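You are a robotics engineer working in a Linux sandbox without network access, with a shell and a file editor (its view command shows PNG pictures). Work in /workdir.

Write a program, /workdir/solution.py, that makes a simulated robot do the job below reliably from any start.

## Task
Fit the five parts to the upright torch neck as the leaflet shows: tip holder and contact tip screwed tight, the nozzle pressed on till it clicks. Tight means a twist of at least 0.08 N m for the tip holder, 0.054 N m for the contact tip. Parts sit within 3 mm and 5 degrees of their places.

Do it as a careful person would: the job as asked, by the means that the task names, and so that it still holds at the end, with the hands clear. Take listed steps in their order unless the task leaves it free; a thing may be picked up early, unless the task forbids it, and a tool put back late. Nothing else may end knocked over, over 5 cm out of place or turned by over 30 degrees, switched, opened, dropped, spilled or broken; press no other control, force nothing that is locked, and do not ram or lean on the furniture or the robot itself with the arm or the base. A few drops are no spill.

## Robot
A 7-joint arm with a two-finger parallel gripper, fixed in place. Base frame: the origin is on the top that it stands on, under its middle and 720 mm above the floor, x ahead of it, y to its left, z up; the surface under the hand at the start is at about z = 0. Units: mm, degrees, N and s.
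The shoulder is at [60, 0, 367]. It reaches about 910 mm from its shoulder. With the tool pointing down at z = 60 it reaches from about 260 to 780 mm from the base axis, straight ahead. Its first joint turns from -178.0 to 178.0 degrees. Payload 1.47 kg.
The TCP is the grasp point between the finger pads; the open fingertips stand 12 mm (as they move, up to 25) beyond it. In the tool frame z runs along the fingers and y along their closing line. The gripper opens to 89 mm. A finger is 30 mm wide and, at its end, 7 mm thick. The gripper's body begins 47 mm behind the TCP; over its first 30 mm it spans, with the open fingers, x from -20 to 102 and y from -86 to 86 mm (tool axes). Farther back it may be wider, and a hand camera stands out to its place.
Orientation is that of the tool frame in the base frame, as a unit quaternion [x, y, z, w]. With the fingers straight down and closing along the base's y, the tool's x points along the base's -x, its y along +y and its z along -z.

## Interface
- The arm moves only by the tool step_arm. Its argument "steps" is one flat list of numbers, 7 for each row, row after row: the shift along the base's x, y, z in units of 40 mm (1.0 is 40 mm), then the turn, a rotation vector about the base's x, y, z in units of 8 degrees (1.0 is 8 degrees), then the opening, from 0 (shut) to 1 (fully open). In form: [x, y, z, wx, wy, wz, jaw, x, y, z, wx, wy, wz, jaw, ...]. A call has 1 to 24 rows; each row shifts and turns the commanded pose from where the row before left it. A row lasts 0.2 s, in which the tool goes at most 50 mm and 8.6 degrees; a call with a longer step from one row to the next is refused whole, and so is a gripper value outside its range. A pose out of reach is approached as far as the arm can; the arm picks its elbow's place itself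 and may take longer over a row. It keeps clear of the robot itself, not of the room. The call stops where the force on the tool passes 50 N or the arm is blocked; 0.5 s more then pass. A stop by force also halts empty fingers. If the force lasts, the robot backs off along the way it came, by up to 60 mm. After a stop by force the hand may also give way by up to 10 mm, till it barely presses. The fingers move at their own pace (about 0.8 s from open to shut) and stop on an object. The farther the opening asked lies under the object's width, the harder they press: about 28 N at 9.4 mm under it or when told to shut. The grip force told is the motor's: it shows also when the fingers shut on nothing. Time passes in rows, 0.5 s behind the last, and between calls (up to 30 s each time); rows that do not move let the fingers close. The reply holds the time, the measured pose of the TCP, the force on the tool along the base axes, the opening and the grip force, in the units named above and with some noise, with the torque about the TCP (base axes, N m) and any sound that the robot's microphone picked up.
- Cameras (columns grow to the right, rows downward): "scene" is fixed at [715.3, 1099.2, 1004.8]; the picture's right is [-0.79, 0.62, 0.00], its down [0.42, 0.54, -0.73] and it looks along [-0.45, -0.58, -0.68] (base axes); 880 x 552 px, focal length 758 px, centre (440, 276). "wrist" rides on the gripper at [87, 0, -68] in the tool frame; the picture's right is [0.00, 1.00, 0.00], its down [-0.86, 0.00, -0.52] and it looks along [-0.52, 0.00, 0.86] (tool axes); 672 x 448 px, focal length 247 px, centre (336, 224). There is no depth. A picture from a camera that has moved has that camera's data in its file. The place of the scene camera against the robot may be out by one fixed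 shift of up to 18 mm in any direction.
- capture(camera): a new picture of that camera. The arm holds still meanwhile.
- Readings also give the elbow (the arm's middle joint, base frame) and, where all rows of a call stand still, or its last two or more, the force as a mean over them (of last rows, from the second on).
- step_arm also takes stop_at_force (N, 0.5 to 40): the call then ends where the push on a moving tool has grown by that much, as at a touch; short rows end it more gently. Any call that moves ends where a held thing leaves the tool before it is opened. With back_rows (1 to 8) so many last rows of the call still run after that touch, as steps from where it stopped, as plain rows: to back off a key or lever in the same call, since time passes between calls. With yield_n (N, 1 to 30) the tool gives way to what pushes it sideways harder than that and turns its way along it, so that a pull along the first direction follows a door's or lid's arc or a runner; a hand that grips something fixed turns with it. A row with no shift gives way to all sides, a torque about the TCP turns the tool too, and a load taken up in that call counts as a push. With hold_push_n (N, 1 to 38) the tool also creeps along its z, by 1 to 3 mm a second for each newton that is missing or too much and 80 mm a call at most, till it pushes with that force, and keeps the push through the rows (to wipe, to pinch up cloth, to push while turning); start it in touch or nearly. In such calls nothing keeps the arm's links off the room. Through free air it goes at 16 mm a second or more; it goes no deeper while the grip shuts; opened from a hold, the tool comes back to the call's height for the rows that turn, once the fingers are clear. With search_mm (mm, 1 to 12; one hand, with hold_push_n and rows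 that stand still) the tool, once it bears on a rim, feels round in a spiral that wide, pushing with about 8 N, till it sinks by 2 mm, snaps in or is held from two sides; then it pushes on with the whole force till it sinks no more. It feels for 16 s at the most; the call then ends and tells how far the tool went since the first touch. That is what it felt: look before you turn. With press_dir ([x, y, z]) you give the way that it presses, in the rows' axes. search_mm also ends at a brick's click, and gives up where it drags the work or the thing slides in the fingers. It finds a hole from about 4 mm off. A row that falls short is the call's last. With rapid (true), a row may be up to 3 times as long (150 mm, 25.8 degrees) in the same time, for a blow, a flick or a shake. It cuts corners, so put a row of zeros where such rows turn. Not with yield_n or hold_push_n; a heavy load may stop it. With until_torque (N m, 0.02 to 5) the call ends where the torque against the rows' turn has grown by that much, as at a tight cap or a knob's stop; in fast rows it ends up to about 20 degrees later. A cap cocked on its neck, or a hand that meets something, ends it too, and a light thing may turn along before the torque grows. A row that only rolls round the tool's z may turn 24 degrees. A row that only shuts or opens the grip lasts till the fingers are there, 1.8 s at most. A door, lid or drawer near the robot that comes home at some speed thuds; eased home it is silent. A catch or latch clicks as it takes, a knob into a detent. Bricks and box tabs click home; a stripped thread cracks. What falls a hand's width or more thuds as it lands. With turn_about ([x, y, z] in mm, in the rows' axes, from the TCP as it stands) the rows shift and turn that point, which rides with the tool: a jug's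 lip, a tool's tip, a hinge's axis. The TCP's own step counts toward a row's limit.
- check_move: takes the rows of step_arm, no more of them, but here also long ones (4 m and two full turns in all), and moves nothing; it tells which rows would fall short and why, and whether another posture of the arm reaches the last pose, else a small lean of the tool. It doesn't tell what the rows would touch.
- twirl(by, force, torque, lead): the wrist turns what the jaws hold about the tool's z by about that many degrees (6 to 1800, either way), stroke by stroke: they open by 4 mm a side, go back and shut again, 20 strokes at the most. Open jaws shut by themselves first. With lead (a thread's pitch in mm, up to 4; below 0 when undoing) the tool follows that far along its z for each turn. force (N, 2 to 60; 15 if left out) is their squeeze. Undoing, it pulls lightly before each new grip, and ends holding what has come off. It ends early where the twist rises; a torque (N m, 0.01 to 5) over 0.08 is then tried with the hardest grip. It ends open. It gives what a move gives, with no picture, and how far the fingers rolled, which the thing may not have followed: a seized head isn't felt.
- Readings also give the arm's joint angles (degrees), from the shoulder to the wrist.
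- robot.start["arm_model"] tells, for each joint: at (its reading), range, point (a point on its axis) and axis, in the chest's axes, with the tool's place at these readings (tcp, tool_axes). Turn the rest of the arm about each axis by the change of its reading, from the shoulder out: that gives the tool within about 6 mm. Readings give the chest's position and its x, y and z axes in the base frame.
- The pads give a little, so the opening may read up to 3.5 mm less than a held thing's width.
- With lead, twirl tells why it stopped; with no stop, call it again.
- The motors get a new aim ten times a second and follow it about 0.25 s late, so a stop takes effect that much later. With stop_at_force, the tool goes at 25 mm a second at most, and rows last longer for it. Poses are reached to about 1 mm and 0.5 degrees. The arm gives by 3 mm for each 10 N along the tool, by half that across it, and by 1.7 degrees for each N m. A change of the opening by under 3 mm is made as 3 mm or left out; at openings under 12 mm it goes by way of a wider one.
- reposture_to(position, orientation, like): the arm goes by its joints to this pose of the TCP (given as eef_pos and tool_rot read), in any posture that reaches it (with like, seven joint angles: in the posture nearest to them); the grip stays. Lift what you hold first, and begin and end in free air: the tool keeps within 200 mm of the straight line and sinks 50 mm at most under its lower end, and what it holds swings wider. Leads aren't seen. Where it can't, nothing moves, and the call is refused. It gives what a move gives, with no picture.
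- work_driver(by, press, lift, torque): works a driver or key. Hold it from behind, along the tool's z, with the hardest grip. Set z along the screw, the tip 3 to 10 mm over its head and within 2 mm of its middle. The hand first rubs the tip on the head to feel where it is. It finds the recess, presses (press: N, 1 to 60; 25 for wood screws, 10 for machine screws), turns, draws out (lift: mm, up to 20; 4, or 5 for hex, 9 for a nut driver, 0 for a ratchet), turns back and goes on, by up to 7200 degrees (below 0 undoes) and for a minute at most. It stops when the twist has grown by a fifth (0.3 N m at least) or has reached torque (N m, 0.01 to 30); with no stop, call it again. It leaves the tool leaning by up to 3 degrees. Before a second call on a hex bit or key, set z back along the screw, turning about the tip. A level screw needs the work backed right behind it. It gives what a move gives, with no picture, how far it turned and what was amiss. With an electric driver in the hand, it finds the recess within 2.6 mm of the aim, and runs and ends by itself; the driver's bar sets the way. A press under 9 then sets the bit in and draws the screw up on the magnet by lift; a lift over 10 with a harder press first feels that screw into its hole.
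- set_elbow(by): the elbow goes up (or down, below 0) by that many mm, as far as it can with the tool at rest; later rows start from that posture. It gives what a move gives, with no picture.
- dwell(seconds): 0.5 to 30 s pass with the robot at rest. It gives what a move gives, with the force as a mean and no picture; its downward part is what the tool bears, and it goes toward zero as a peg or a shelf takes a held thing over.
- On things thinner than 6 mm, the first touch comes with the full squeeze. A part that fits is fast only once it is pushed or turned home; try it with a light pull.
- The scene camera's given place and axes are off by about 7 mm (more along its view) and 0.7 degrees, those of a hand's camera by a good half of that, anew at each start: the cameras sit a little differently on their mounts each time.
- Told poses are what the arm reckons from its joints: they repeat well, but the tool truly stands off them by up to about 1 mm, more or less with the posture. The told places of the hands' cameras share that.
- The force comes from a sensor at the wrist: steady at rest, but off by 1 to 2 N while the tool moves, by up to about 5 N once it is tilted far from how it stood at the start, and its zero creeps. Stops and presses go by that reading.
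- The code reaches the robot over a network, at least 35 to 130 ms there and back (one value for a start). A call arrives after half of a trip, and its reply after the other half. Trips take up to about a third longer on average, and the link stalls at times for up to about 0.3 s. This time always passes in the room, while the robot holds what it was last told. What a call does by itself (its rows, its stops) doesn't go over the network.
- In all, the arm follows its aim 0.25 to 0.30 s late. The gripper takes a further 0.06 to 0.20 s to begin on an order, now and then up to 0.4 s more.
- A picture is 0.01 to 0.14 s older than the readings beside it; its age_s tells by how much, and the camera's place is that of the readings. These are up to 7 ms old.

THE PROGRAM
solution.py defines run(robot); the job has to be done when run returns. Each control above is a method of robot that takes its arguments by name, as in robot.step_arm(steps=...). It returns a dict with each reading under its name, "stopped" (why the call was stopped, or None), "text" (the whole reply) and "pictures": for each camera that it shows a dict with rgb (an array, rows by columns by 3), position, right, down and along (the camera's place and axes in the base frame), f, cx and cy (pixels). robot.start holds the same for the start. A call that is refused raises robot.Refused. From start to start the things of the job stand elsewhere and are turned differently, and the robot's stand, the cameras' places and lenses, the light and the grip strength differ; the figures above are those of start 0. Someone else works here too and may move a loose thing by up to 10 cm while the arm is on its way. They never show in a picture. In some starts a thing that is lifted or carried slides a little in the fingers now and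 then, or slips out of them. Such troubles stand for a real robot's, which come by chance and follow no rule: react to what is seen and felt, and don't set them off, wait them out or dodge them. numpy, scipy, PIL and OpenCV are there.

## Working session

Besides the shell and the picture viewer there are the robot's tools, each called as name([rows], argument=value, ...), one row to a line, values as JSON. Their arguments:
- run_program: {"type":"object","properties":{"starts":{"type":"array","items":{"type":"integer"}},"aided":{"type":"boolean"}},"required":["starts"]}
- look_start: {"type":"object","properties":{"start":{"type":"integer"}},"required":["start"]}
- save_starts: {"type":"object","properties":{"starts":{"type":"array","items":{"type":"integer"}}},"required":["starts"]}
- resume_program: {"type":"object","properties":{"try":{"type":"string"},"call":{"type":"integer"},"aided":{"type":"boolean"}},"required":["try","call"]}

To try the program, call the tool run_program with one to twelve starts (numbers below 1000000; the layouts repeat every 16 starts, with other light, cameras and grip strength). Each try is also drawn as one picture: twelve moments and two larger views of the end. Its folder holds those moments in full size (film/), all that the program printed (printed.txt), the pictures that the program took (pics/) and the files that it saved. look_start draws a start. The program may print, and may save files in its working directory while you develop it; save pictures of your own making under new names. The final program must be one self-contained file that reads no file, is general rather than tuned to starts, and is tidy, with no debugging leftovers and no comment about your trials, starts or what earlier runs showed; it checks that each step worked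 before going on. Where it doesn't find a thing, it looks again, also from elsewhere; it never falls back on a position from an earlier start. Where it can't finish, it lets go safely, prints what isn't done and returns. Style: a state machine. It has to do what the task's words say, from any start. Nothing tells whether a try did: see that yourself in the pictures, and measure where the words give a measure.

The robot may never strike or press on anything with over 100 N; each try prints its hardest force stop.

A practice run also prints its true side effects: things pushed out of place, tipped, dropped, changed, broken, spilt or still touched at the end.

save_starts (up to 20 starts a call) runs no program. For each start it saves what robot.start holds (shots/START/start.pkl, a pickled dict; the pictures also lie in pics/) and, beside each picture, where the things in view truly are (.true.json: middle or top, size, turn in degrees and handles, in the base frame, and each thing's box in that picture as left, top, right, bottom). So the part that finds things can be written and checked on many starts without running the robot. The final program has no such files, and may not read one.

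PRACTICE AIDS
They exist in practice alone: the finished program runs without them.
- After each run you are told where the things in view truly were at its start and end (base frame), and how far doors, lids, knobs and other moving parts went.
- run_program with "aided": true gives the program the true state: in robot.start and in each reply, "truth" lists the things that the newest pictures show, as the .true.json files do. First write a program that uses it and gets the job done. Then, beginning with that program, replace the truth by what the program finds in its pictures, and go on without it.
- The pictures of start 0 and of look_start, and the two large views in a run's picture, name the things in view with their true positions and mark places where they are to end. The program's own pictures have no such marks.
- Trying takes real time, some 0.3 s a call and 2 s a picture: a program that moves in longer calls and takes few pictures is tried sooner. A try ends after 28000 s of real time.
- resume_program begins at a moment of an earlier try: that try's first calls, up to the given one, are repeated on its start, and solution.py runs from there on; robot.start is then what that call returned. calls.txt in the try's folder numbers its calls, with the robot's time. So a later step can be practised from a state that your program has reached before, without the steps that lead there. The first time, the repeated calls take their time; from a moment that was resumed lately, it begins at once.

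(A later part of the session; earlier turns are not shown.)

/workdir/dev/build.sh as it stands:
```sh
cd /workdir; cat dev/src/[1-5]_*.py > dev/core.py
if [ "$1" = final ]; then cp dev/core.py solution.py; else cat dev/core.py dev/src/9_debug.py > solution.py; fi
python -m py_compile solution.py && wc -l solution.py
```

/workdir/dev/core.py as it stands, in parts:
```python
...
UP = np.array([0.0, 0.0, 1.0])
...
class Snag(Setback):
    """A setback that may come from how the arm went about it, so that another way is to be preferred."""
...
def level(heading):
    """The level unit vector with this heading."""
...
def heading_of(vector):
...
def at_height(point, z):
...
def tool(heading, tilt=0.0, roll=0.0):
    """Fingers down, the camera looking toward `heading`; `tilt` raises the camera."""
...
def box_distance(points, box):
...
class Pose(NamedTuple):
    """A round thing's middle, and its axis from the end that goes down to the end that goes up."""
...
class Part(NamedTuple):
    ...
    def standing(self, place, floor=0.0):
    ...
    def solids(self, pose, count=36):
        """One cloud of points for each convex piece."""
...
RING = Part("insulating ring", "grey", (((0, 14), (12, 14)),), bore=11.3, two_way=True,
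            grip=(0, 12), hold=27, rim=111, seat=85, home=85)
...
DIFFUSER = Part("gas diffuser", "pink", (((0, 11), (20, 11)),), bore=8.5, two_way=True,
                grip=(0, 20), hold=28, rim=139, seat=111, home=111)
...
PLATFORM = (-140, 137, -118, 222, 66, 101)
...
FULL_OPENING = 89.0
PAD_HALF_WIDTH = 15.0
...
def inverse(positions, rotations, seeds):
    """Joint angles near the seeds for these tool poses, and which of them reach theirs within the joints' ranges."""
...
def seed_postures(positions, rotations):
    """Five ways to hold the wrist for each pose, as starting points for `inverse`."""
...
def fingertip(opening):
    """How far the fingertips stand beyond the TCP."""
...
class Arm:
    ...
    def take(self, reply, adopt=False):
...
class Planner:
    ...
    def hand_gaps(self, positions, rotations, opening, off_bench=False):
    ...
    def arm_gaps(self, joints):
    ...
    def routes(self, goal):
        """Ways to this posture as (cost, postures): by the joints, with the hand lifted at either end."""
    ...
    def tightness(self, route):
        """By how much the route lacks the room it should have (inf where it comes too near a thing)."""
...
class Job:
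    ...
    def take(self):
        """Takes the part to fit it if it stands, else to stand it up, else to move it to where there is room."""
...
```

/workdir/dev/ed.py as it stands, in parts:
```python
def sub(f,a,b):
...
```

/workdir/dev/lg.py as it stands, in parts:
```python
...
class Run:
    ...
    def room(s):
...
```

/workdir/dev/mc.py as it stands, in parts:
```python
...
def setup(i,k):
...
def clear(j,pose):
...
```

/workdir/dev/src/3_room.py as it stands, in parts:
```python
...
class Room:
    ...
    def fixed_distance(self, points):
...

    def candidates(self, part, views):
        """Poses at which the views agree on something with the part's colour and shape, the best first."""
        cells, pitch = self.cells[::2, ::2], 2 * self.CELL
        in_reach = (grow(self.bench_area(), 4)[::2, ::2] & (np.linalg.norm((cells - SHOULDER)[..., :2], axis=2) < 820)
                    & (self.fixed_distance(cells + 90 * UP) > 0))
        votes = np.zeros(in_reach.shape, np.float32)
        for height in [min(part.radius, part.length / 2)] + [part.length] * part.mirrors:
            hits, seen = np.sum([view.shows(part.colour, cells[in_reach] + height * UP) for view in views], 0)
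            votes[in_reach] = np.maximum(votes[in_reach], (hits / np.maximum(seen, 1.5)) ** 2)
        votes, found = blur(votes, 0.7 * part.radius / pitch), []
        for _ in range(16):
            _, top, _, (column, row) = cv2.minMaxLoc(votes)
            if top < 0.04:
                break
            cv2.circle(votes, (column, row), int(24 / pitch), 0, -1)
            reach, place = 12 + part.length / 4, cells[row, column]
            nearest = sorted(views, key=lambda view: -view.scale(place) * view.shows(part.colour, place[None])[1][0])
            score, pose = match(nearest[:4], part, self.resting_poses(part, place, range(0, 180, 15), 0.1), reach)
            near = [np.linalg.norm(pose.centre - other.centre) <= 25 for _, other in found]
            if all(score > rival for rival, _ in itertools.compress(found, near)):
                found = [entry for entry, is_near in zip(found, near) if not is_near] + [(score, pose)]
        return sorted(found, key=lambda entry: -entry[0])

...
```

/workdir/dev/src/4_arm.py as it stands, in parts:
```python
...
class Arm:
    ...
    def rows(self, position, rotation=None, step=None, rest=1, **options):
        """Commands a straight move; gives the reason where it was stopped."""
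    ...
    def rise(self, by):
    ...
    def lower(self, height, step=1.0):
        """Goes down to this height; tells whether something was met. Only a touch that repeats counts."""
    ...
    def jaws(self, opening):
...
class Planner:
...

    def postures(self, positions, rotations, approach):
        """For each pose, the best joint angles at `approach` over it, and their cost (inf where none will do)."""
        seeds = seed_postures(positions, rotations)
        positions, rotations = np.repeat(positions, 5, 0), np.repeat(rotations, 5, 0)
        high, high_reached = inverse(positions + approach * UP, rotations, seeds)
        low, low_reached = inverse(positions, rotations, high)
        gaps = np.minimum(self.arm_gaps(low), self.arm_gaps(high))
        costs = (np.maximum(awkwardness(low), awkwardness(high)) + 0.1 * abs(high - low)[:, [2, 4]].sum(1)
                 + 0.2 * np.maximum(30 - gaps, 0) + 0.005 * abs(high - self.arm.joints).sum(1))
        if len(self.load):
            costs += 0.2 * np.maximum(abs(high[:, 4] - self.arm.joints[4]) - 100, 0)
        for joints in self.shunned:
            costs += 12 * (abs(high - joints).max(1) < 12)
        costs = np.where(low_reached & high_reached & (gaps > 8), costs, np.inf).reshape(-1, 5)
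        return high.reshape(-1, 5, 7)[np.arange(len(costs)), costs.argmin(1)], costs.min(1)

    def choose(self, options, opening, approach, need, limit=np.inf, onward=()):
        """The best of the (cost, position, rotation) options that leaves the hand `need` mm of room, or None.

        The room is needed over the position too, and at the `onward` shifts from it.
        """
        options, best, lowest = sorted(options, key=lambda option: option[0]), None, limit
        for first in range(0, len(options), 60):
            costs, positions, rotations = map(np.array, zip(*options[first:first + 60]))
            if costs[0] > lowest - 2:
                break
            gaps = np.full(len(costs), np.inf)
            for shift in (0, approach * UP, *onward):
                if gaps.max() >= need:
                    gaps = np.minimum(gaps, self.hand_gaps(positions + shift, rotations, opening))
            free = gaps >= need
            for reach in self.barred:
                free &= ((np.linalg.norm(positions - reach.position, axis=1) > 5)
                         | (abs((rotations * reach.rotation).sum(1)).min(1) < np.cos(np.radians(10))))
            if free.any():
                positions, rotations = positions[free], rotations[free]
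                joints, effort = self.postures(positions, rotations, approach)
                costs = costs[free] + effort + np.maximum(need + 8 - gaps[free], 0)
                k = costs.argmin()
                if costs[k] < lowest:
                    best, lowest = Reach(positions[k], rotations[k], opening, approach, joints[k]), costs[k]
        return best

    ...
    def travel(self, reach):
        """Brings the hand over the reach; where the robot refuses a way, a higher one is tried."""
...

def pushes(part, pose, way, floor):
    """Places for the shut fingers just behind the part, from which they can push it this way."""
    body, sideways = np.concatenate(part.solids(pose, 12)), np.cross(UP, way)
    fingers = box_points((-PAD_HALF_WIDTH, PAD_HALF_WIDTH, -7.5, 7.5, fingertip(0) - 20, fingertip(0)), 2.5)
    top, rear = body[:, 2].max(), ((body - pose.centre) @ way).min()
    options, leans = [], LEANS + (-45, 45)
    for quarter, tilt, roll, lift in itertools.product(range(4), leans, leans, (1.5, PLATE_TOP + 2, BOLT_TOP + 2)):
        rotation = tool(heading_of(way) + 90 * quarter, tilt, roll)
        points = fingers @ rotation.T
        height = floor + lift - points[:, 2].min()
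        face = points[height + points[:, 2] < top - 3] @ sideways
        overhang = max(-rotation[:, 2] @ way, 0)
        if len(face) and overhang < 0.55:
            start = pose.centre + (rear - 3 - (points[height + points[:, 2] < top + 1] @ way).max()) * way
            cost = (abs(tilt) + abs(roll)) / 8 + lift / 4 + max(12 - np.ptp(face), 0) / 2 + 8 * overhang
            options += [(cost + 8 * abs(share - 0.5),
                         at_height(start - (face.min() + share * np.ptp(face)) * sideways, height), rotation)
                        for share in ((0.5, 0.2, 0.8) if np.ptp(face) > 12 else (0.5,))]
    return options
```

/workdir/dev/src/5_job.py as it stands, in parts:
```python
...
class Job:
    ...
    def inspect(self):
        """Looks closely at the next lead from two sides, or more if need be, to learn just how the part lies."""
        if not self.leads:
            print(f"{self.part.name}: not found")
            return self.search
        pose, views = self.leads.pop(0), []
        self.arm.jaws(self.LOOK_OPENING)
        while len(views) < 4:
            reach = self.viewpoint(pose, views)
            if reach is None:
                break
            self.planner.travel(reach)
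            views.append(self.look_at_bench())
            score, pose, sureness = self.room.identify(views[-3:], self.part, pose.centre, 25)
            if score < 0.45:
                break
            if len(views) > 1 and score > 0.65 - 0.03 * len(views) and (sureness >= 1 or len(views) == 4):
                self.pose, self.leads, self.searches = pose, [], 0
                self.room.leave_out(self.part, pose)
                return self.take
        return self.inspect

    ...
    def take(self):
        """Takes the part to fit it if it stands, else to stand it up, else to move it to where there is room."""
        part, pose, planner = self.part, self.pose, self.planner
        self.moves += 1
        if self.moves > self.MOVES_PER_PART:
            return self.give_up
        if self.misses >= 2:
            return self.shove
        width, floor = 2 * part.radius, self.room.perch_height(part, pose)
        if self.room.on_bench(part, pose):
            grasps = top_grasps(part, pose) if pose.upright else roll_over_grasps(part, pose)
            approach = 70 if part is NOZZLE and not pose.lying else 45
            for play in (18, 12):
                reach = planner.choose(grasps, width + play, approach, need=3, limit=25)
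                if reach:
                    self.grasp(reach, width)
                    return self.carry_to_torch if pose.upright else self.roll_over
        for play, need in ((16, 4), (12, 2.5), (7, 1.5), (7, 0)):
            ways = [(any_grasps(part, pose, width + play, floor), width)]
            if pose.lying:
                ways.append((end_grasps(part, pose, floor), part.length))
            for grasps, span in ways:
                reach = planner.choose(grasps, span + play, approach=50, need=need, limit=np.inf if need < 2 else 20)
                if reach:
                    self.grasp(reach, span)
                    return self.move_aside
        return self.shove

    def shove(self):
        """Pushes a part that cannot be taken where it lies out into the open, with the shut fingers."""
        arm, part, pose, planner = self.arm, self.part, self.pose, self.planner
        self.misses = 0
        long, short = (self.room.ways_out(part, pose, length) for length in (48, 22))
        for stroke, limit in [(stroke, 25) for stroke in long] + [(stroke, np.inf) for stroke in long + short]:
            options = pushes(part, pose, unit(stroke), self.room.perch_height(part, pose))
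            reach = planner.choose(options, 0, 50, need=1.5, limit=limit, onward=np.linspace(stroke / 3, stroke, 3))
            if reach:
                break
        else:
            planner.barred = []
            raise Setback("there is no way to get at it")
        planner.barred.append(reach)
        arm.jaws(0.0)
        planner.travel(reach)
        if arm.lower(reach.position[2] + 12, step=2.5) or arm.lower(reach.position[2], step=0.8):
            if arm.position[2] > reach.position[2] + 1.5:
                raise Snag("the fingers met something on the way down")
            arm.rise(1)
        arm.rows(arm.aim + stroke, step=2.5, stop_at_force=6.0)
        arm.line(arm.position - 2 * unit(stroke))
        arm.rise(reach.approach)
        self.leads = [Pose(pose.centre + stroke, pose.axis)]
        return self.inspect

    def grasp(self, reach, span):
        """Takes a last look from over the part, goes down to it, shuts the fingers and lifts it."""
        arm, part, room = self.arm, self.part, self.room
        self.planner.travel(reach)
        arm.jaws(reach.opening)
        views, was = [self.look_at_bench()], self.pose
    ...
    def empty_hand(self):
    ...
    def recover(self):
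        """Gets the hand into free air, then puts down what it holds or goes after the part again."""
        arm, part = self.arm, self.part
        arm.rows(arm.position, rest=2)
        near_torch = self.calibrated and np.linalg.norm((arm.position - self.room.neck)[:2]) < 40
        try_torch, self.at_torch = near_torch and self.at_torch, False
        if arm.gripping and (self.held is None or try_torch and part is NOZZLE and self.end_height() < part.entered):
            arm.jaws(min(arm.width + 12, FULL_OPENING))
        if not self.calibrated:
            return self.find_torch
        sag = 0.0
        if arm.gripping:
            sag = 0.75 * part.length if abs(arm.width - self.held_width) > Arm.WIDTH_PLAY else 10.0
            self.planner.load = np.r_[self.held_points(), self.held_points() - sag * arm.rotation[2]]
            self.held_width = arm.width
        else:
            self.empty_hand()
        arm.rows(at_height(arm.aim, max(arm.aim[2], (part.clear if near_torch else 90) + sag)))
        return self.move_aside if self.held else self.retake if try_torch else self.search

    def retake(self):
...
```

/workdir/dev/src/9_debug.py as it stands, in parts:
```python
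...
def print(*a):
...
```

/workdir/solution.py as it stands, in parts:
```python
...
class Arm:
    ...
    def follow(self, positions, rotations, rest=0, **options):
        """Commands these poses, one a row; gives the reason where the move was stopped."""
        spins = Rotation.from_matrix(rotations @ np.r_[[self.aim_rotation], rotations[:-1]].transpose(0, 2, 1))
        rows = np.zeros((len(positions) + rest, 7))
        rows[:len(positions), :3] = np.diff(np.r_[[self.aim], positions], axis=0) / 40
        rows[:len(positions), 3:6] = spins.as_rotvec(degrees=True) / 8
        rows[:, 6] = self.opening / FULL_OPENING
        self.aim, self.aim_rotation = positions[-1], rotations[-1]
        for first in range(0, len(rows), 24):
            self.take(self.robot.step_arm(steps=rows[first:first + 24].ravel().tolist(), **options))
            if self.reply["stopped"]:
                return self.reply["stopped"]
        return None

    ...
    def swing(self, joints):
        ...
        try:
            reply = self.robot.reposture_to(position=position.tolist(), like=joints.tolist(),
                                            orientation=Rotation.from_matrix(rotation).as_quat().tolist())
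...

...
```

View /workdir/runs/048_start6085/film.png

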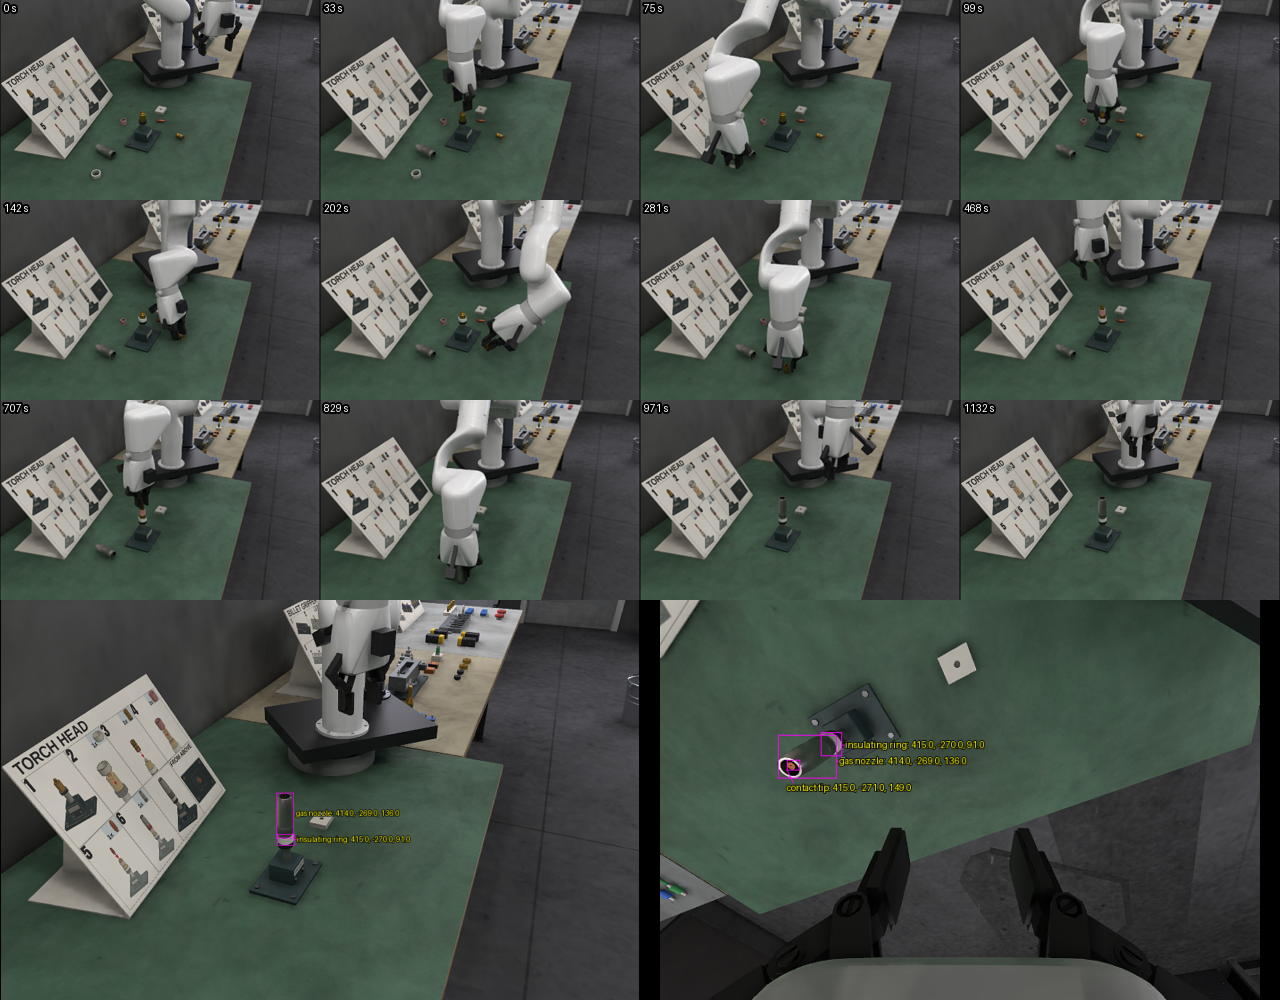

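View /workdir/runs/048_start9137/film.png

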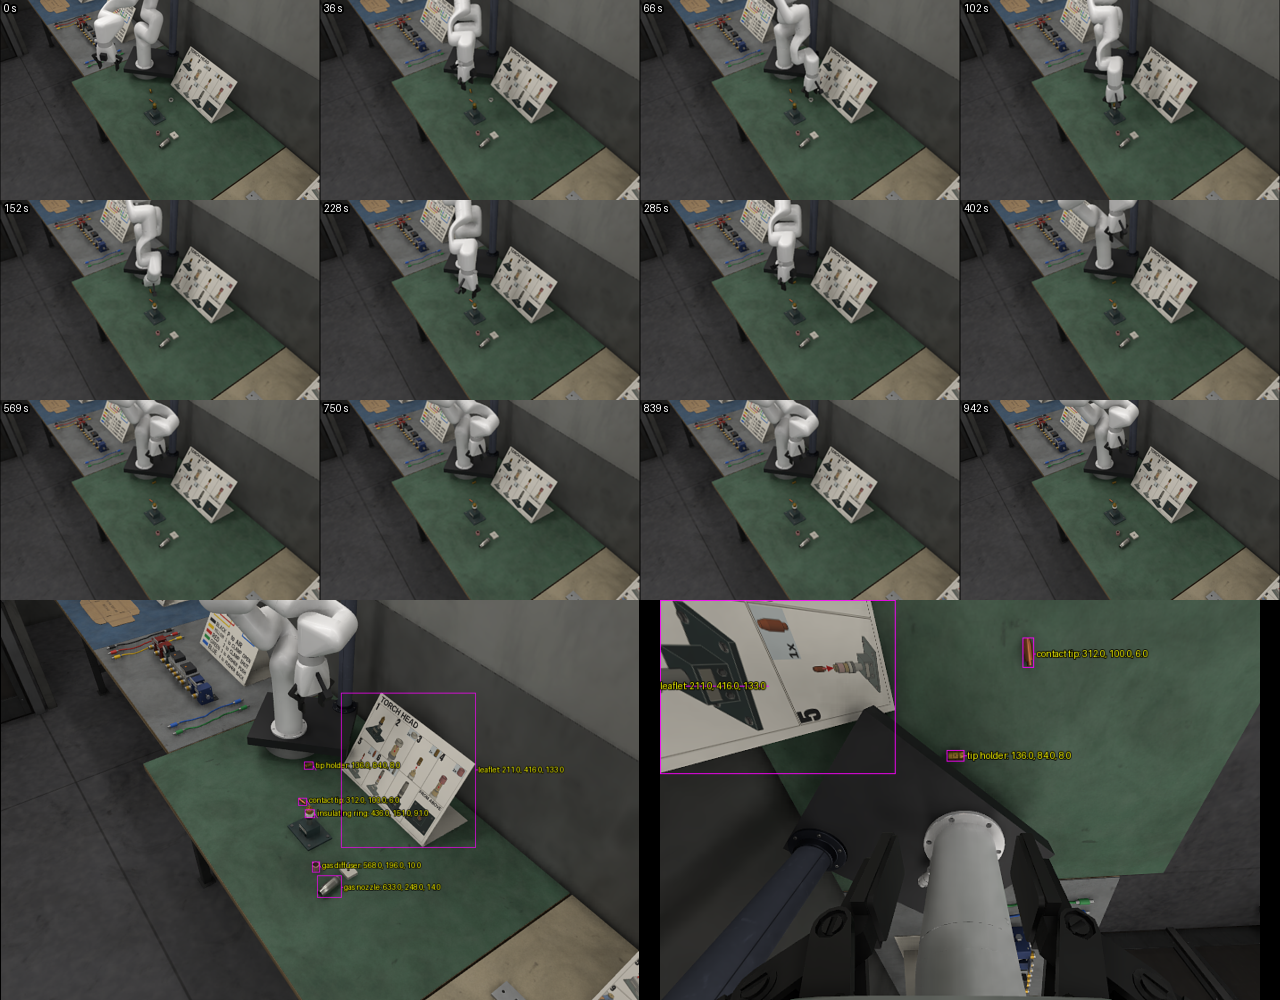

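```bash
cd /workdir && cp solution.py dev/final_v1.py; ls runs/048_start6085/pics | grep png | tail -62 | tr '\n' ' '; echo; awk 'NR>=455 && NR<=540' runs/048_start6085/calls.txt | tr '\n' ';' | sed 's/ s / /g; s/step_arm/S/g; s/reposture_to/R/g'
```

```text
446_wrist.png 449_wrist.png 452_wrist.png 456_wrist.png 460_wrist.png 463_wrist.png 467_wrist.png 489_wrist.png 492_wrist.png 496_wrist.png 510_wrist.png 532_wrist.png 535_wrist.png 538_wrist.png 541_wrist.png 545_wrist.png 550_wrist.png 553_wrist.png 556_wrist.png 559_wrist.png 563_wrist.png 567_wrist.png 570_wrist.png 573_wrist.png 576_wrist.png 579_wrist.png 582_wrist.png 585_wrist.png 589_wrist.png 592_wrist.png 596_wrist.png 599_wrist.png 602_wrist.png 606_wrist.png 609_wrist.png 612_wrist.png 615_wrist.png 618_wrist.png 621_wrist.png 625_wrist.png 628_wrist.png 631_wrist.png 634_wrist.png 638_wrist.png 641_wrist.png 644_wrist.png 647_wrist.png 650_wrist.png 653_wrist.png 656_wrist.png 659_wrist.png 665_wrist.png 670_wrist.png 673_wrist.png 676_wrist.png 679_wrist.png 682_wrist.png 685_wrist.png 688_wrist.png 691_wrist.png 694_wrist.png 697_wrist.png 
455 831.4 S;456 833.8 S;457 836.0 S;458 838.2 S;459 839.1 S;460 840.7 S;461 841.7 S;462 841.7 capture;463 842.8 S;464 845.3 S;465 848.4 S;466 849.2 S;467 850.1 S;468 862.6 S;469 863.8 S;470 874.2 S;471 875.3 S;472 876.5 S;473 877.9 S;474 880.9 S;475 883.1 S;476 884.1 S;477 885.2 S;478 886.2 S;479 888.0 S;480 891.0 R;481 891.9 R;482 892.9 S;483 892.9 capture;484 895.5 R;485 896.5 S;486 896.5 capture;487 898.9 R;488 899.9 S;489 899.9 capture;490 902.5 R;491 903.5 S;492 903.5 capture;493 909.5 R;494 912.0 R;495 913.0 S;496 913.1 capture;497 916.2 R;498 920.1 R;499 921.0 S;500 921.1 capture;501 923.6 R;502 924.6 S;503 924.6 capture;504 927.1 R;505 928.0 S;506 928.2 capture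;507 930.8 R;508 931.8 S;509 931.8 capture;510 935.5 R;511 936.6 R;512 937.6 S;513 937.7 capture;514 939.6 R;515 943.5 R;516 944.5 S;517 944.5 capture;518 948.7 R;519 949.7 S;520 949.7 capture;521 952.2 R;522 953.2 S;523 953.3 capture;524 955.7 R;525 956.7 S;526 956.7 capture;527 959.4 R;528 960.4 S;529 960.4 capture;530 962.5 R;531 964.2 S;532 964.3 capture;533 967.0 R;534 968.0 S;535 968.1 capture;536 970.6 R;537 971.6 S;538 971.7 capture;539 974.3 R;540 975.2 S;
```

```bash
cd /workdir && sh dev/build.sh
```

```text
1879 solution.py
```

run_program(starts=[6085,9137], aided=false)

```text
start 6085: the program ran to its end; ended at 1087 s after 610 calls; force stops 0; side effects: none; picture: runs/049_start6085/film.png
truly, at the start (base frame, mm): insulating ring middle [521.0, -462.0, 6.0], turned -129.0 degrees; gas diffuser middle [297.0, -309.0, 10.0], turned 176.0 degrees; tip holder middle [459.0, -147.0, 8.0], turned 30.0 degrees; contact tip middle [341.0, -173.0, 6.0], turned -122.0 degrees; gas nozzle middle [437.0, -413.0, 14.0], turned -148.0 degrees
truly, at the end (base frame, mm): insulating ring middle [415.0, -271.0, 91.0], turned -121.0 degrees; contact tip middle [415.0, -271.0, 149.0], turned 81.0 degrees; gas nozzle middle [415.0, -271.0, 133.0], turned 102.0 degrees; leaflet middle [186.0, -496.0, 133.0], turned 144.0 degrees
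tip holder: it slipped out of the fingers
tip holder: it slipped out of the fingers
tip holder: it slipped out of the fingers
tip holder: not found
gas nozzle: it slipped out of the fingers
All five parts are fitted.

start 9137: the program ran to its end; ended at 920 s after 470 calls; force stops 0; side effects: none; picture: runs/049_start9137/film.png
truly, at the start (base frame, mm): insulating ring middle [280.0, 227.0, 6.0], turned 76.0 degrees; gas diffuser middle [568.0, 196.0, 10.0], turned -104.0 degrees; tip holder middle [224.0, 77.0, 8.0], turned 23.0 degrees; contact tip middle [312.0, 100.0, 6.0], turned 56.0 degrees; gas nozzle middle [633.0, 248.0, 14.0], turned -33.0 degrees
truly, at the end (base frame, mm): insulating ring middle [436.0, 150.0, 91.0], turned 52.0 degrees; contact tip middle [436.0, 151.0, 149.0], turned -102.0 degrees; gas nozzle middle [437.0, 151.0, 133.0], turned -98.0 degrees; leaflet middle [211.0, 416.0, 133.0], turned 45.0 degrees
tip holder: it is no longer where it was
All five parts are fitted.
```

```bash
cd /workdir && sh dev/build.sh && cd dev && python mkresume.py 049_start6085 4 "print('START', self.robot.start['text'].replace(chr(10),' | ')[:900]); self.at_torch=True; self.arm.opening=0.0; self.held=Pose(np.array([0,0,6.1]),-UP); self.held_width=28.0; self.room.forget_loose_things(); self.room.filled[:]=False; self.SEARCHES_IN_A_ROW=0; return self.recover" && cd .. && python - <<'E'
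from PIL import Image
W=Image.new('RGB',(672*2,448))
for k,f in enumerate(['496','510']): W.paste(Image.open(f'runs/048_start6085/pics/{f}_wrist.png'),(672*k,0))
W.save('dev/v.png')
E
```

```text
1879 solution.py
```

resume_program(try="048_start6085", call=470, aided=false)

```text
start 6085: the program ran to its end; ended at 880 s after 5 calls; force stops 0; side effects: none; picture: runs/050_start6085/film.png
truly, at the start (base frame, mm): insulating ring middle [521.0, -462.0, 6.0], turned -129.0 degrees; gas diffuser middle [297.0, -309.0, 10.0], turned 176.0 degrees; tip holder middle [459.0, -147.0, 8.0], turned 30.0 degrees; contact tip middle [341.0, -173.0, 6.0], turned -122.0 degrees; gas nozzle middle [437.0, -413.0, 14.0], turned -148.0 degrees
truly, at the end (base frame, mm): insulating ring middle [415.0, -270.0, 91.0], turned -121.0 degrees; contact tip middle [415.0, -271.0, 149.0], turned 114.0 degrees; gas nozzle middle [414.0, -270.0, 136.0], turned -169.0 degrees; leaflet middle [186.0, -496.0, 133.0], turned 144.0 degrees
START t: 874.2 | eef_pos: [409.7, -267.0, 171.5] | tool_rot: [0.955, -0.295, 0.014, 0.005] | ft_force: [0.0, 0.0, 0.2] | mean force: [0.28, -0.09, 4.9] | moment: [-0.13, -0.01, 0.0] | grip_width: 26.1 | grip_force: 28.2 | joint angles: [-32.0, 8.4, -5.3, 136.1, 1.4, 33.9, -4.1] | elbow: [137.9, -54.2, 648.9] | joints allow a turn about the tool's z of: [180.0, -170.0] | the tool went since the first touch: [-3.1, 1.7, 0.0] | chest position: [-0.2, -0.0, 367.3] | chest axes: [[1.0, 0.0, 0.0], [0.0, 1.0, 0.0], [0.0, 0.0, 1.0]] | stopped in row 3: it sank and bears again, or is held from two sides; the commanded pose is now the measured one
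solution.py:1548: RuntimeWarning: overflow encountered in multiply
  inland = cv2.distanceTransform(room.bench_area().view(np.uint8), cv2.DIST_L2, 5)[::14, ::14] * room.CELL
solution.py:727: RuntimeWarning: overflow encountered in multiply
  self.fields = [(cv2.distanceTransform(1 - layer, cv2.DIST_L2, 5) - 0.5) * self.CELL for layer in layers]
gas nozzle: there is no place to set it down
Not done: gas nozzle
```

```bash
cd /workdir/dev && python - <<'E'
from ed import *
# recovery
sub('5_job.py', """        arm.rows(at_height(arm.aim, max(arm.aim[2], (part.clear if near_torch else 90) + sag)))
        return self.move_aside if self.held else self.retake if try_torch else self.search
""", """        clear = at_height(arm.aim, max(arm.aim[2], (part.clear if near_torch else 90) + sag))
        if arm.rows(clear, rest=4) or not arm.gripping:
            arm.rows(clear)
        if not arm.gripping:
            self.empty_hand()
        return self.move_aside if self.held else self.retake if try_torch else self.search
""")
sub('5_job.py', """        if arm.rows(clear, rest=4) or not arm.gripping:
            arm.rows(clear)
""", """        if arm.rows(clear, rest=3):
            arm.rows(clear, rest=3)
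""")
sub('5_job.py', """            print(f"{self.part.name}: not found")
            return self.search
""", """            print(f"{self.part.name}: not found")
            return self.retake if self.moves and self.searches in (2, 4) else self.search
""")
# under the platform
sub('5_job.py', """        if self.misses >= 2:
            return self.shove
""", """        last_resort = self.draw_out if box_distance(at_height(pose.centre, PLATFORM[4]), PLATFORM) < 50 else self.shove
        if self.misses >= 2:
            return last_resort
""")
sub('5_job.py', """                    return self.move_aside
        return self.shove

""", '''                    return self.move_aside
        return last_resort

    def draw_out(self):
        """Reaches in low for a part at the rim of the robot's platform, and draws it out over the bench."""
        arm, part, pose, planner = self.arm, self.part, self.pose, self.planner
        self.misses = 0
        for heading in self.room.ways_in(pose.centre):
            stroke, (options, opening) = 85 * level(heading), low_pinches(part, pose, heading)
            options = [(cost, position - stroke, rotation) for cost, position, rotation in options]
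            reach = planner.choose(options, opening, 40, need=1.5, onward=np.linspace(stroke / 4, stroke, 4))
            if reach:
                break
        else:
            return self.shove
        planner.barred.append(reach)
        arm.jaws(opening)
        planner.travel(reach)
        if arm.lower(reach.position[2] + 8, step=2.5) or arm.lower(reach.position[2], step=0.8):
            if arm.position[2] > reach.position[2] + 2.5:
                raise Snag("the fingers met something on the way down")
            arm.rise(2)
        outside = arm.aim
        if arm.rows(outside + stroke, step=3, stop_at_force=6.0):
            arm.rows(outside + stroke, step=3, stop_at_force=6.0)
        arm.jaws(0.0)
        if arm.rows(outside + UP, step=5):
            arm.rows(outside + UP, step=5)
        arm.jaws(min(opening + 10, FULL_OPENING))
        arm.rise(reach.approach)
        self.leads = [Pose(pose.centre - stroke, pose.axis)]
        return self.inspect

''')
sub('3_room.py', """    def candidates(self, part, views):""", '''    def ways_in(self, place):
        """Headings along which the hand may come up to this place from the open, the freest first."""
        headings = np.arange(0, 360, 15)
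        outside = at_height(place, 85) - 130 * np.array([level(heading) for heading in headings])
        gaps = self.fixed_distance(outside)
        return [int(headings[k]) for k in np.argsort(-gaps) if gaps[k] > 40]

    def candidates(self, part, views):''')
sub('3_room.py', "self.fixed_distance(cells + 90 * UP) > 0", "self.fixed_distance(cells + 60 * UP) > 0")
sub('4_arm.py', """def pushes(part, pose, way, floor):""", '''def low_pinches(part, pose, heading):
    """Grasps with the hand laid low toward this heading, which catch the part however it lies, and their opening."""
    way = level(heading)
    opening = min(np.ptp(np.concatenate(part.solids(pose)) @ np.cross(UP, way)) + 12, FULL_OPENING)
    slack = (pose.axis @ way) ** 4 * part.length / 3
    options = []
    for tilt, short in itertools.product((62, 54, 45), np.linspace(-3, 1 + slack, 4)):
        rotation, corner = tool(heading, tilt), at_height(pose.centre - short * way, 2)
        options.append((short / 2, corner - rotation @ [-PAD_HALF_WIDTH, 0, fingertip(18)], rotation))
    return options, opening


def pushes(part, pose, way, floor):''')
sub('4_arm.py', """    def postures(self, positions, rotations, approach):
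        \"\"\"For each pose, the best joint angles at `approach` over it, and their cost (inf where none will do).\"\"\"
""", """    def postures(self, positions, rotations, approach, onward):
        \"\"\"For each pose, the best joint angles at `approach` over it, and their cost (inf where none will do).\"\"\"
""")
sub('4_arm.py', "low, low_reached = inverse(positions, rotations, high)", "low, low_reached = inverse(positions + onward, rotations, high)")
sub('4_arm.py', "joints, effort = self.postures(positions, rotations, approach)", "joints, effort = self.postures(positions, rotations, approach, onward[-1] if len(onward) else 0)")
E
cd .. && sh dev/build.sh && awk 'length>120' dev/src/[1-5]*.py; cat dev/mc3.py
```

```text
1933 solution.py
from mc import *
def plan_shove(j):
    part,pose=j.part,j.pose
    long,short=j.room.ways_out(part,pose,48),j.room.ways_out(part,pose,22)
    for n,(stroke,limit) in enumerate([(s,25) for s in long]+[(s,np.inf) for s in long+short]):
        o=pushes(part,pose,unit(stroke),0)
        reach=j.planner.choose(o,0,approach=50,need=1.5,limit=limit,onward=np.linspace(stroke/3,stroke,3))
        if reach: return n,stroke,reach
    return None
def one(seed):
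    rng=np.random.default_rng(seed);i=int(rng.integers(16));k=seed%5
    j=setup(i,k);j.pose=sample_pose(j,rng);t=time.process_time();out=[]
    loc=j.room.local(j.pose.centre,j.room.plate);h=(heading_of(j.pose.axis)-j.room.plate[2])%180 if j.pose.lying else -1
    for _ in range(4):
        nxt=j.take().__name__ if False else (lambda s:s.__name__)(j.take())
        if nxt!='shove': out.append(nxt);break
        r=plan_shove(j)
        if not r: out.append(f'NONE ways={len(j.room.ways_out(j.part,j.pose,48))}');break
        n,stroke,reach=r;c=j.pose.centre+stroke
        out.append(f'shove#{n} dir{(heading_of(stroke)-j.room.plate[2])%360:.0f} lean{np.degrees(np.arccos(-reach.rotation[2,2])):.0f} z{reach.position[2]:.0f}')
        c[2]=(8 if j.room.off_plate(c)<0 else 0)+(j.part.radius if j.pose.lying else j.part.length/2);j.pose=Pose(c,j.pose.axis)
    return seed,i,k,loc,h,out,time.process_time()-t
if __name__=='__main__':
    with Pool(2) as p: R=p.map(one,eval(sys.argv[1]),chunksize=1)
    for r in R:
        if len(r[5])>1 or 'NONE' in r[5][0]: print(r[0],r[1],PARTS[r[2]].name,r[3],round(r[4]),r[5],f'{r[6]:.0f}s')
```

```bash
cd /workdir/dev && cat mc.py | head -50
```

```text
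"""How often has a part near the stand no grasp?"""
import sys,time,pickle
from core import *
import core
from mock import layout
from multiprocessing import Pool
np.set_printoptions(precision=1,suppress=True,linewidth=200)
class Bot:
    class Refused(Exception):pass
    def __init__(s,st): s.start=dict(st,stopped=None)
class Got(Exception):pass
class M(Job):
    def grasp(s,reach,span): s.got=(reach,span)
def setup(i,k):
    neck,plate,L,T,st=layout(i)
    j=M(Bot(st));r=j.room;r.neck=neck;r.furnish(plate,L);j.calibrated=True
    j.to_fit=list(PARTS[k:]);r.torch_top=max([120]+[p.home+p.length for p in PARTS[:k]])
    r.forget_loose_things();r.filled[:]=False;r.filled[:,:4,:4]=True
    return j
def clear(j,pose):
    pts=np.concatenate([j.part.circle(pose,h,np.interp(h,*np.array(sum(j.part.pieces,())).T if len(j.part.pieces)==1 else ([0,6.2,6.3,24.5,33],[3.6,3.6,5.9,5.9,3.8])),12) for h in np.linspace(0,j.part.length,9)])
    return j.room.fixed_distance(pts).min()
def sample_pose(j,rng):
    part,r=j.part,j.room
    while True:
        c=r.neck+np.r_[rng.uniform(-110,110,2),0]
        floor=8 if r.off_plate(c)<0 else 0
        stand=part is not NOZZLE and rng.random()<(0.6 if part is RING else 0.2 if part is DIFFUSER else 0.0)
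        pose=part.standing(c,floor) if stand else Pose(at_height(c,floor+part.radius),level(rng.uniform(0,360)))
        if clear(j,pose)<-0.01: continue
        if rng.random()<0.5 and pose.lying:   # roll till it meets something
            d=np.cross(UP,pose.axis);d*=np.sign(d@(r.neck-c))
            for _ in range(120):
                n=Pose(pose.centre+d,pose.axis)
                if clear(j,n)<-0.01 or (floor and r.off_plate(n.centre)>0): break
                pose=n
            else: continue
            if floor and r.off_plate(n.centre)>0: continue
        return pose
def one(seed):
    rng=np.random.default_rng(seed);i=int(rng.integers(16));k=seed%5
    j=setup(i,k);j.pose=sample_pose(j,rng);t=time.process_time()
    loc=j.room.local(j.pose.centre,j.room.plate);h=(heading_of(j.pose.axis)-j.room.plate[2])%180 if j.pose.lying else -1
    try: nxt=j.take().__name__;reach,span=j.got;play=reach.opening-span if hasattr(reach,'opening') else 0;kind='end' if span!=2*j.part.radius else 'side'
    except Setback as e: nxt,play,kind='NONE',0,''
    return seed,i,k,loc,h,nxt,kind,round(play),time.process_time()-t
if __name__=='__main__':
    with Pool(8) as p: R=p.map(one,range(int(sys.argv[1])))
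    pickle.dump(R,open('/tmp/mc.pkl','wb'))
    from collections import Counter
```

```bash
cd /workdir/dev && cat > mc4.py <<'E'
"""Planning for parts round the rim of the platform."""
from mc import *
def plan_draw(j):
    part,pose=j.part,j.pose
    for n,heading in enumerate(j.room.ways_in(pose.centre)):
        stroke,(o,opening)=85*level(heading),low_pinches(part,pose,heading)
        o=[(c,p-stroke,R) for c,p,R in o]
        reach=j.planner.choose(o,opening,40,need=1.5,onward=np.linspace(stroke/4,stroke,4))
        if reach: return n,heading,reach
def one(seed):
    rng=np.random.default_rng(seed);k=seed%5
    i,xy=[(1,lambda:[rng.uniform(105,185),rng.uniform(-20,170)]),(14,lambda:[rng.uniform(105,185),rng.uniform(-20,170)]),(0,lambda:[rng.uniform(40,170),rng.uniform(190,270)]),(5,lambda:[rng.uniform(105,185),rng.uniform(-160,20)])][seed//5%4]
    j=setup(i,k);part=j.part
    while True:
        c=np.r_[xy(),0]
        stand=rng.random()<(0.8 if part in (RING,DIFFUSER) else 0.0)
        j.pose=part.standing(c) if stand else Pose(at_height(c,part.radius),level(rng.uniform(0,360)))
        if clear(j,j.pose)>0: break
    t=time.process_time();nxt=j.take().__name__;extra=''
    if nxt=='draw_out':
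        r=plan_draw(j)
        extra='NONE' if not r else f'#{r[0]} h{r[1]} tilt{np.degrees(np.arccos(-r[2].rotation[2,2])):.0f} o{r[2].opening:.0f} q{np.round(r[2].joints).astype(int).tolist()}'
        if r:
            j.arm.width=r[2].opening
            if min(j.planner.tightness(route) for c_,route in j.planner.routes(r[2].joints))==np.inf: extra+=' NOROUTE'
    return box_distance(at_height(c,66),PLATFORM[:4]+(-999,999)),f'L{i} {part.name[-6:]} {c[:2].round().tolist()} a{heading_of(j.pose.axis)%180 if j.pose.lying else -1:.0f} {nxt} {extra} {time.process_time()-t:.0f}s'
if __name__=='__main__':
    with Pool(2) as p: R=p.map(one,eval(sys.argv[1]),chunksize=1)
    for d,l in sorted(R): print(round(d),l)
E
OMP_NUM_THREADS=1 python mc4.py 'range(60)'
```

```text
-19 L1 nozzle [118.0, 143.0] a122 draw_out NONE 4s
-18 L5 holder [119.0, -88.0] a145 draw_out NONE 3s
-10 L1 g ring [127.0, 68.0] a-1 draw_out NONE 1s
-6 L14 ct tip [131.0, 168.0] a104 draw_out NONE 2s
-5 L5 g ring [132.0, -77.0] a161 draw_out NONE 4s
-3 L14 nozzle [134.0, 93.0] a45 draw_out NONE 5s
-1 L14 ct tip [136.0, 93.0] a70 draw_out NONE 2s
2 L0 g ring [71.0, 224.0] a-1 draw_out NONE 1s
7 L5 ct tip [144.0, -115.0] a48 move_aside  2s
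8 L0 holder [57.0, 230.0] a10 move_aside  3s
9 L1 holder [146.0, 161.0] a162 move_aside  3s
9 L0 nozzle [69.0, 231.0] a28 draw_out NONE 5s
11 L0 nozzle [148.0, 219.0] a130 move_aside  1s
11 L14 holder [148.0, 45.0] a135 draw_out NONE 3s
13 L1 nozzle [150.0, 88.0] a31 draw_out NONE 5s
13 L5 nozzle [120.0, -131.0] a170 move_aside  6s
13 L5 holder [150.0, -82.0] a125 draw_out NONE 3s
13 L0 ct tip [98.0, 235.0] a92 draw_out NONE 2s
14 L0 ffuser [61.0, 236.0] a-1 move_aside  2s
14 L14 g ring [151.0, 80.0] a-1 draw_out NONE 1s
14 L0 ffuser [120.0, 236.0] a-1 move_aside  2s
16 L1 ffuser [153.0, 118.0] a-1 draw_out NONE 3s
18 L14 ffuser [155.0, 150.0] a-1 move_aside  3s
19 L1 g ring [156.0, 31.0] a-1 draw_out NONE 1s
20 L1 ct tip [157.0, -12.0] a122 draw_out NONE 2s
20 L1 ffuser [157.0, 67.0] a127 draw_out NONE 4s
20 L0 holder [157.0, 195.0] a170 move_aside  2s
23 L5 ffuser [160.0, -76.0] a123 move_aside  2s
23 L5 g ring [160.0, -13.0] a-1 draw_out NONE 1s
24 L1 ct tip [161.0, 102.0] a41 draw_out NONE 2s
24 L14 ffuser [161.0, 40.0] a-1 move_aside  2s
24 L5 ffuser [161.0, -41.0] a-1 move_aside  2s
26 L0 ct tip [41.0, 248.0] a156 move_aside  2s
26 L0 holder [163.0, 215.0] a80 move_aside  1s
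26 L5 nozzle [109.0, -144.0] a165 move_aside  4s
26 L1 g ring [163.0, 112.0] a21 move_aside  3s
27 L1 ct tip [164.0, 2.0] a6 draw_out NONE 2s
27 L0 g ring [164.0, 207.0] a54 roll_over  0s
27 L14 ffuser [164.0, 123.0] a-1 move_aside  3s
30 L1 ffuser [167.0, 63.0] a71 draw_out NONE 6s
30 L1 holder [167.0, 95.0] a32 move_aside  2s
32 L14 g ring [169.0, 134.0] a-1 move_aside  1s
33 L14 holder [170.0, 84.0] a61 move_aside  2s
35 L5 g ring [172.0, -3.0] a-1 move_aside  1s
35 L0 g ring [142.0, 257.0] a-1 carry_to_torch  0s
36 L14 ct tip [173.0, 148.0] a12 move_aside  1s
38 L14 nozzle [175.0, 34.0] a100 move_aside  7s
38 L0 nozzle [41.0, 260.0] a54 move_aside  0s
38 L5 ffuser [173.0, -131.0] a-1 move_aside  3s
39 L5 ct tip [173.0, -135.0] a50 move_aside  3s
40 L0 ct tip [152.0, 258.0] a94 roll_over  0s
40 L14 holder [177.0, -5.0] a44 move_aside  3s
43 L5 nozzle [180.0, -40.0] a57 move_aside  4s
43 L1 nozzle [180.0, 77.0] a29 move_aside  3s
44 L0 ffuser [73.0, 266.0] a-1 move_aside  0s
44 L1 holder [181.0, 126.0] a118 move_aside  3s
46 L5 ct tip [183.0, -58.0] a28 draw_out NONE 2s
47 L14 nozzle [184.0, 144.0] a67 move_aside  5s
47 L5 holder [163.0, -157.0] a81 move_aside  0s
47 L14 g ring [184.0, 130.0] a-1 move_aside  1s
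```

```bash
cd /workdir/dev && cat > t.py <<'E'
from mc import *
j=setup(1,1);part=j.part;pose=Pose(np.array([136,84,7.9]),level(43));P=j.planner
print(j.room.ways_in(pose.centre),j.room.wall)
for heading in (180,195,165):
  stroke,(o,opening)=85*level(heading),low_pinches(part,pose,heading)
  for c,p,R in o[::4]:
    g=[P.hand_gaps(np.array([p-s*stroke+u*UP]),np.array([R]),opening)[0] for s,u in ((1,40),(1,0),(.5,0),(0,0))]
    seeds=seed_postures([p-stroke],np.array([R]));n=5
    hi,ok=inverse(np.tile(p-stroke+40*UP,(n,1)),np.array([R]*n),seeds);lo,ok2=inverse(np.tile(p,(n,1)),np.array([R]*n),hi)
    print(heading,p,np.round(g,1),'\n',np.c_[hi,ok,ok2,P.arm_gaps(lo)].round().astype(int)[[0,1,3]].tolist())
E
python t.py
```

```text
[180, 165, 195, 210, 150, 225, 135, 240, 120] (array([-0.7,  0.7,  0. ]), np.float64(255.45691955615234))
180 [117.9  84.   27. ] [-51.  -51.  -58.6 -61.9] 
 [[77, 89, 23, 162, 82, -98, 65, 0, 0, -87], [-21, 94, 6, 179, 150, 148, -222, 0, 0, -139], [-19, 94, 8, 179, 154, 149, -219, 0, 0, -133]]
180 [121.5  84.   28.9] [-50.9 -50.9 -53.7 -62. ] 
 [[90, 76, 22, 170, 78, -80, 68, 0, 1, -100], [-36, 80, 6, 185, 150, 126, -226, 0, 0, -130], [-32, 79, 10, 185, 157, 128, -222, 0, 0, -122]]
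180 [125.9  84.   30.4] [-46.6 -46.6 -50.9 -62. ] 
 [[103, 61, 15, 180, 66, -62, 76, 0, 0, -70], [-62, 61, 13, 189, 155, 96, -235, 0, 0, -148], [-26, -68, -34, 216, 163, 5, -213, 0, 0, -80]]
195 [118.5  79.3  27. ] [-68.6 -68.6 -72.9 -83. ] 
 [[72, 98, 15, 163, 67, -118, 63, 0, 0, -73], [-7, 81, 4, 181, 154, 138, -214, 0, 0, -131], [-4, 81, 7, 182, 160, 140, -210, 0, 0, -125]]
195 [122.   80.2  28.9] [-60.2 -60.2 -73.4 -82.1] 
 [[79, 89, 14, 171, 62, -106, 64, 0, 0, -57], [-19, 61, 12, 187, 163, 114, -213, 0, 0, -147], [-19, 61, 12, 187, 163, 114, -213, 0, 0, -147]]
195 [126.2  81.4  30.4] [-46.2 -46.2 -72.3 -75.8] 
 [[80, 79, 10, 178, 50, -97, 63, 0, 0, -64], [-55, 44, 27, 190, 163, 79, -227, 0, 0, -143], [-55, 44, 27, 190, 163, 79, -227, 0, 0, -143]]
165 [118.5  88.7  27. ] [-35.3 -35.3 -46.2 -45.8] 
 [[56, -102, -31, 232, -98, 83, 123, 0, 0, -85], [-30, -60, -22, 229, 163, 47, -198, 0, 0, -87], [-33, 107, 6, 175, 142, 156, -230, 0, 0, -114]]
165 [122.   87.8  28.9] [-34.2 -34.2 -46.1 -46.1] 
 [[61, -99, -26, 226, -86, 78, 120, 0, 0, -77], [-38, 94, 15, 183, 163, 144, -221, 0, 0, -116], [-78, -42, -6, 225, 117, 52, -186, 0, 0, -112]]
165 [126.2  86.6  30.4] [-33.8 -33.8 -45.3 -46.2] 
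 [[62, -93, -17, 219, -71, 67, 116, 0, 0, -99], [-59, 78, 16, 188, 163, 118, -229, 0, 0, -120], [-36, -54, -35, 217, 163, 21, -214, 0, 0, -64]]
```

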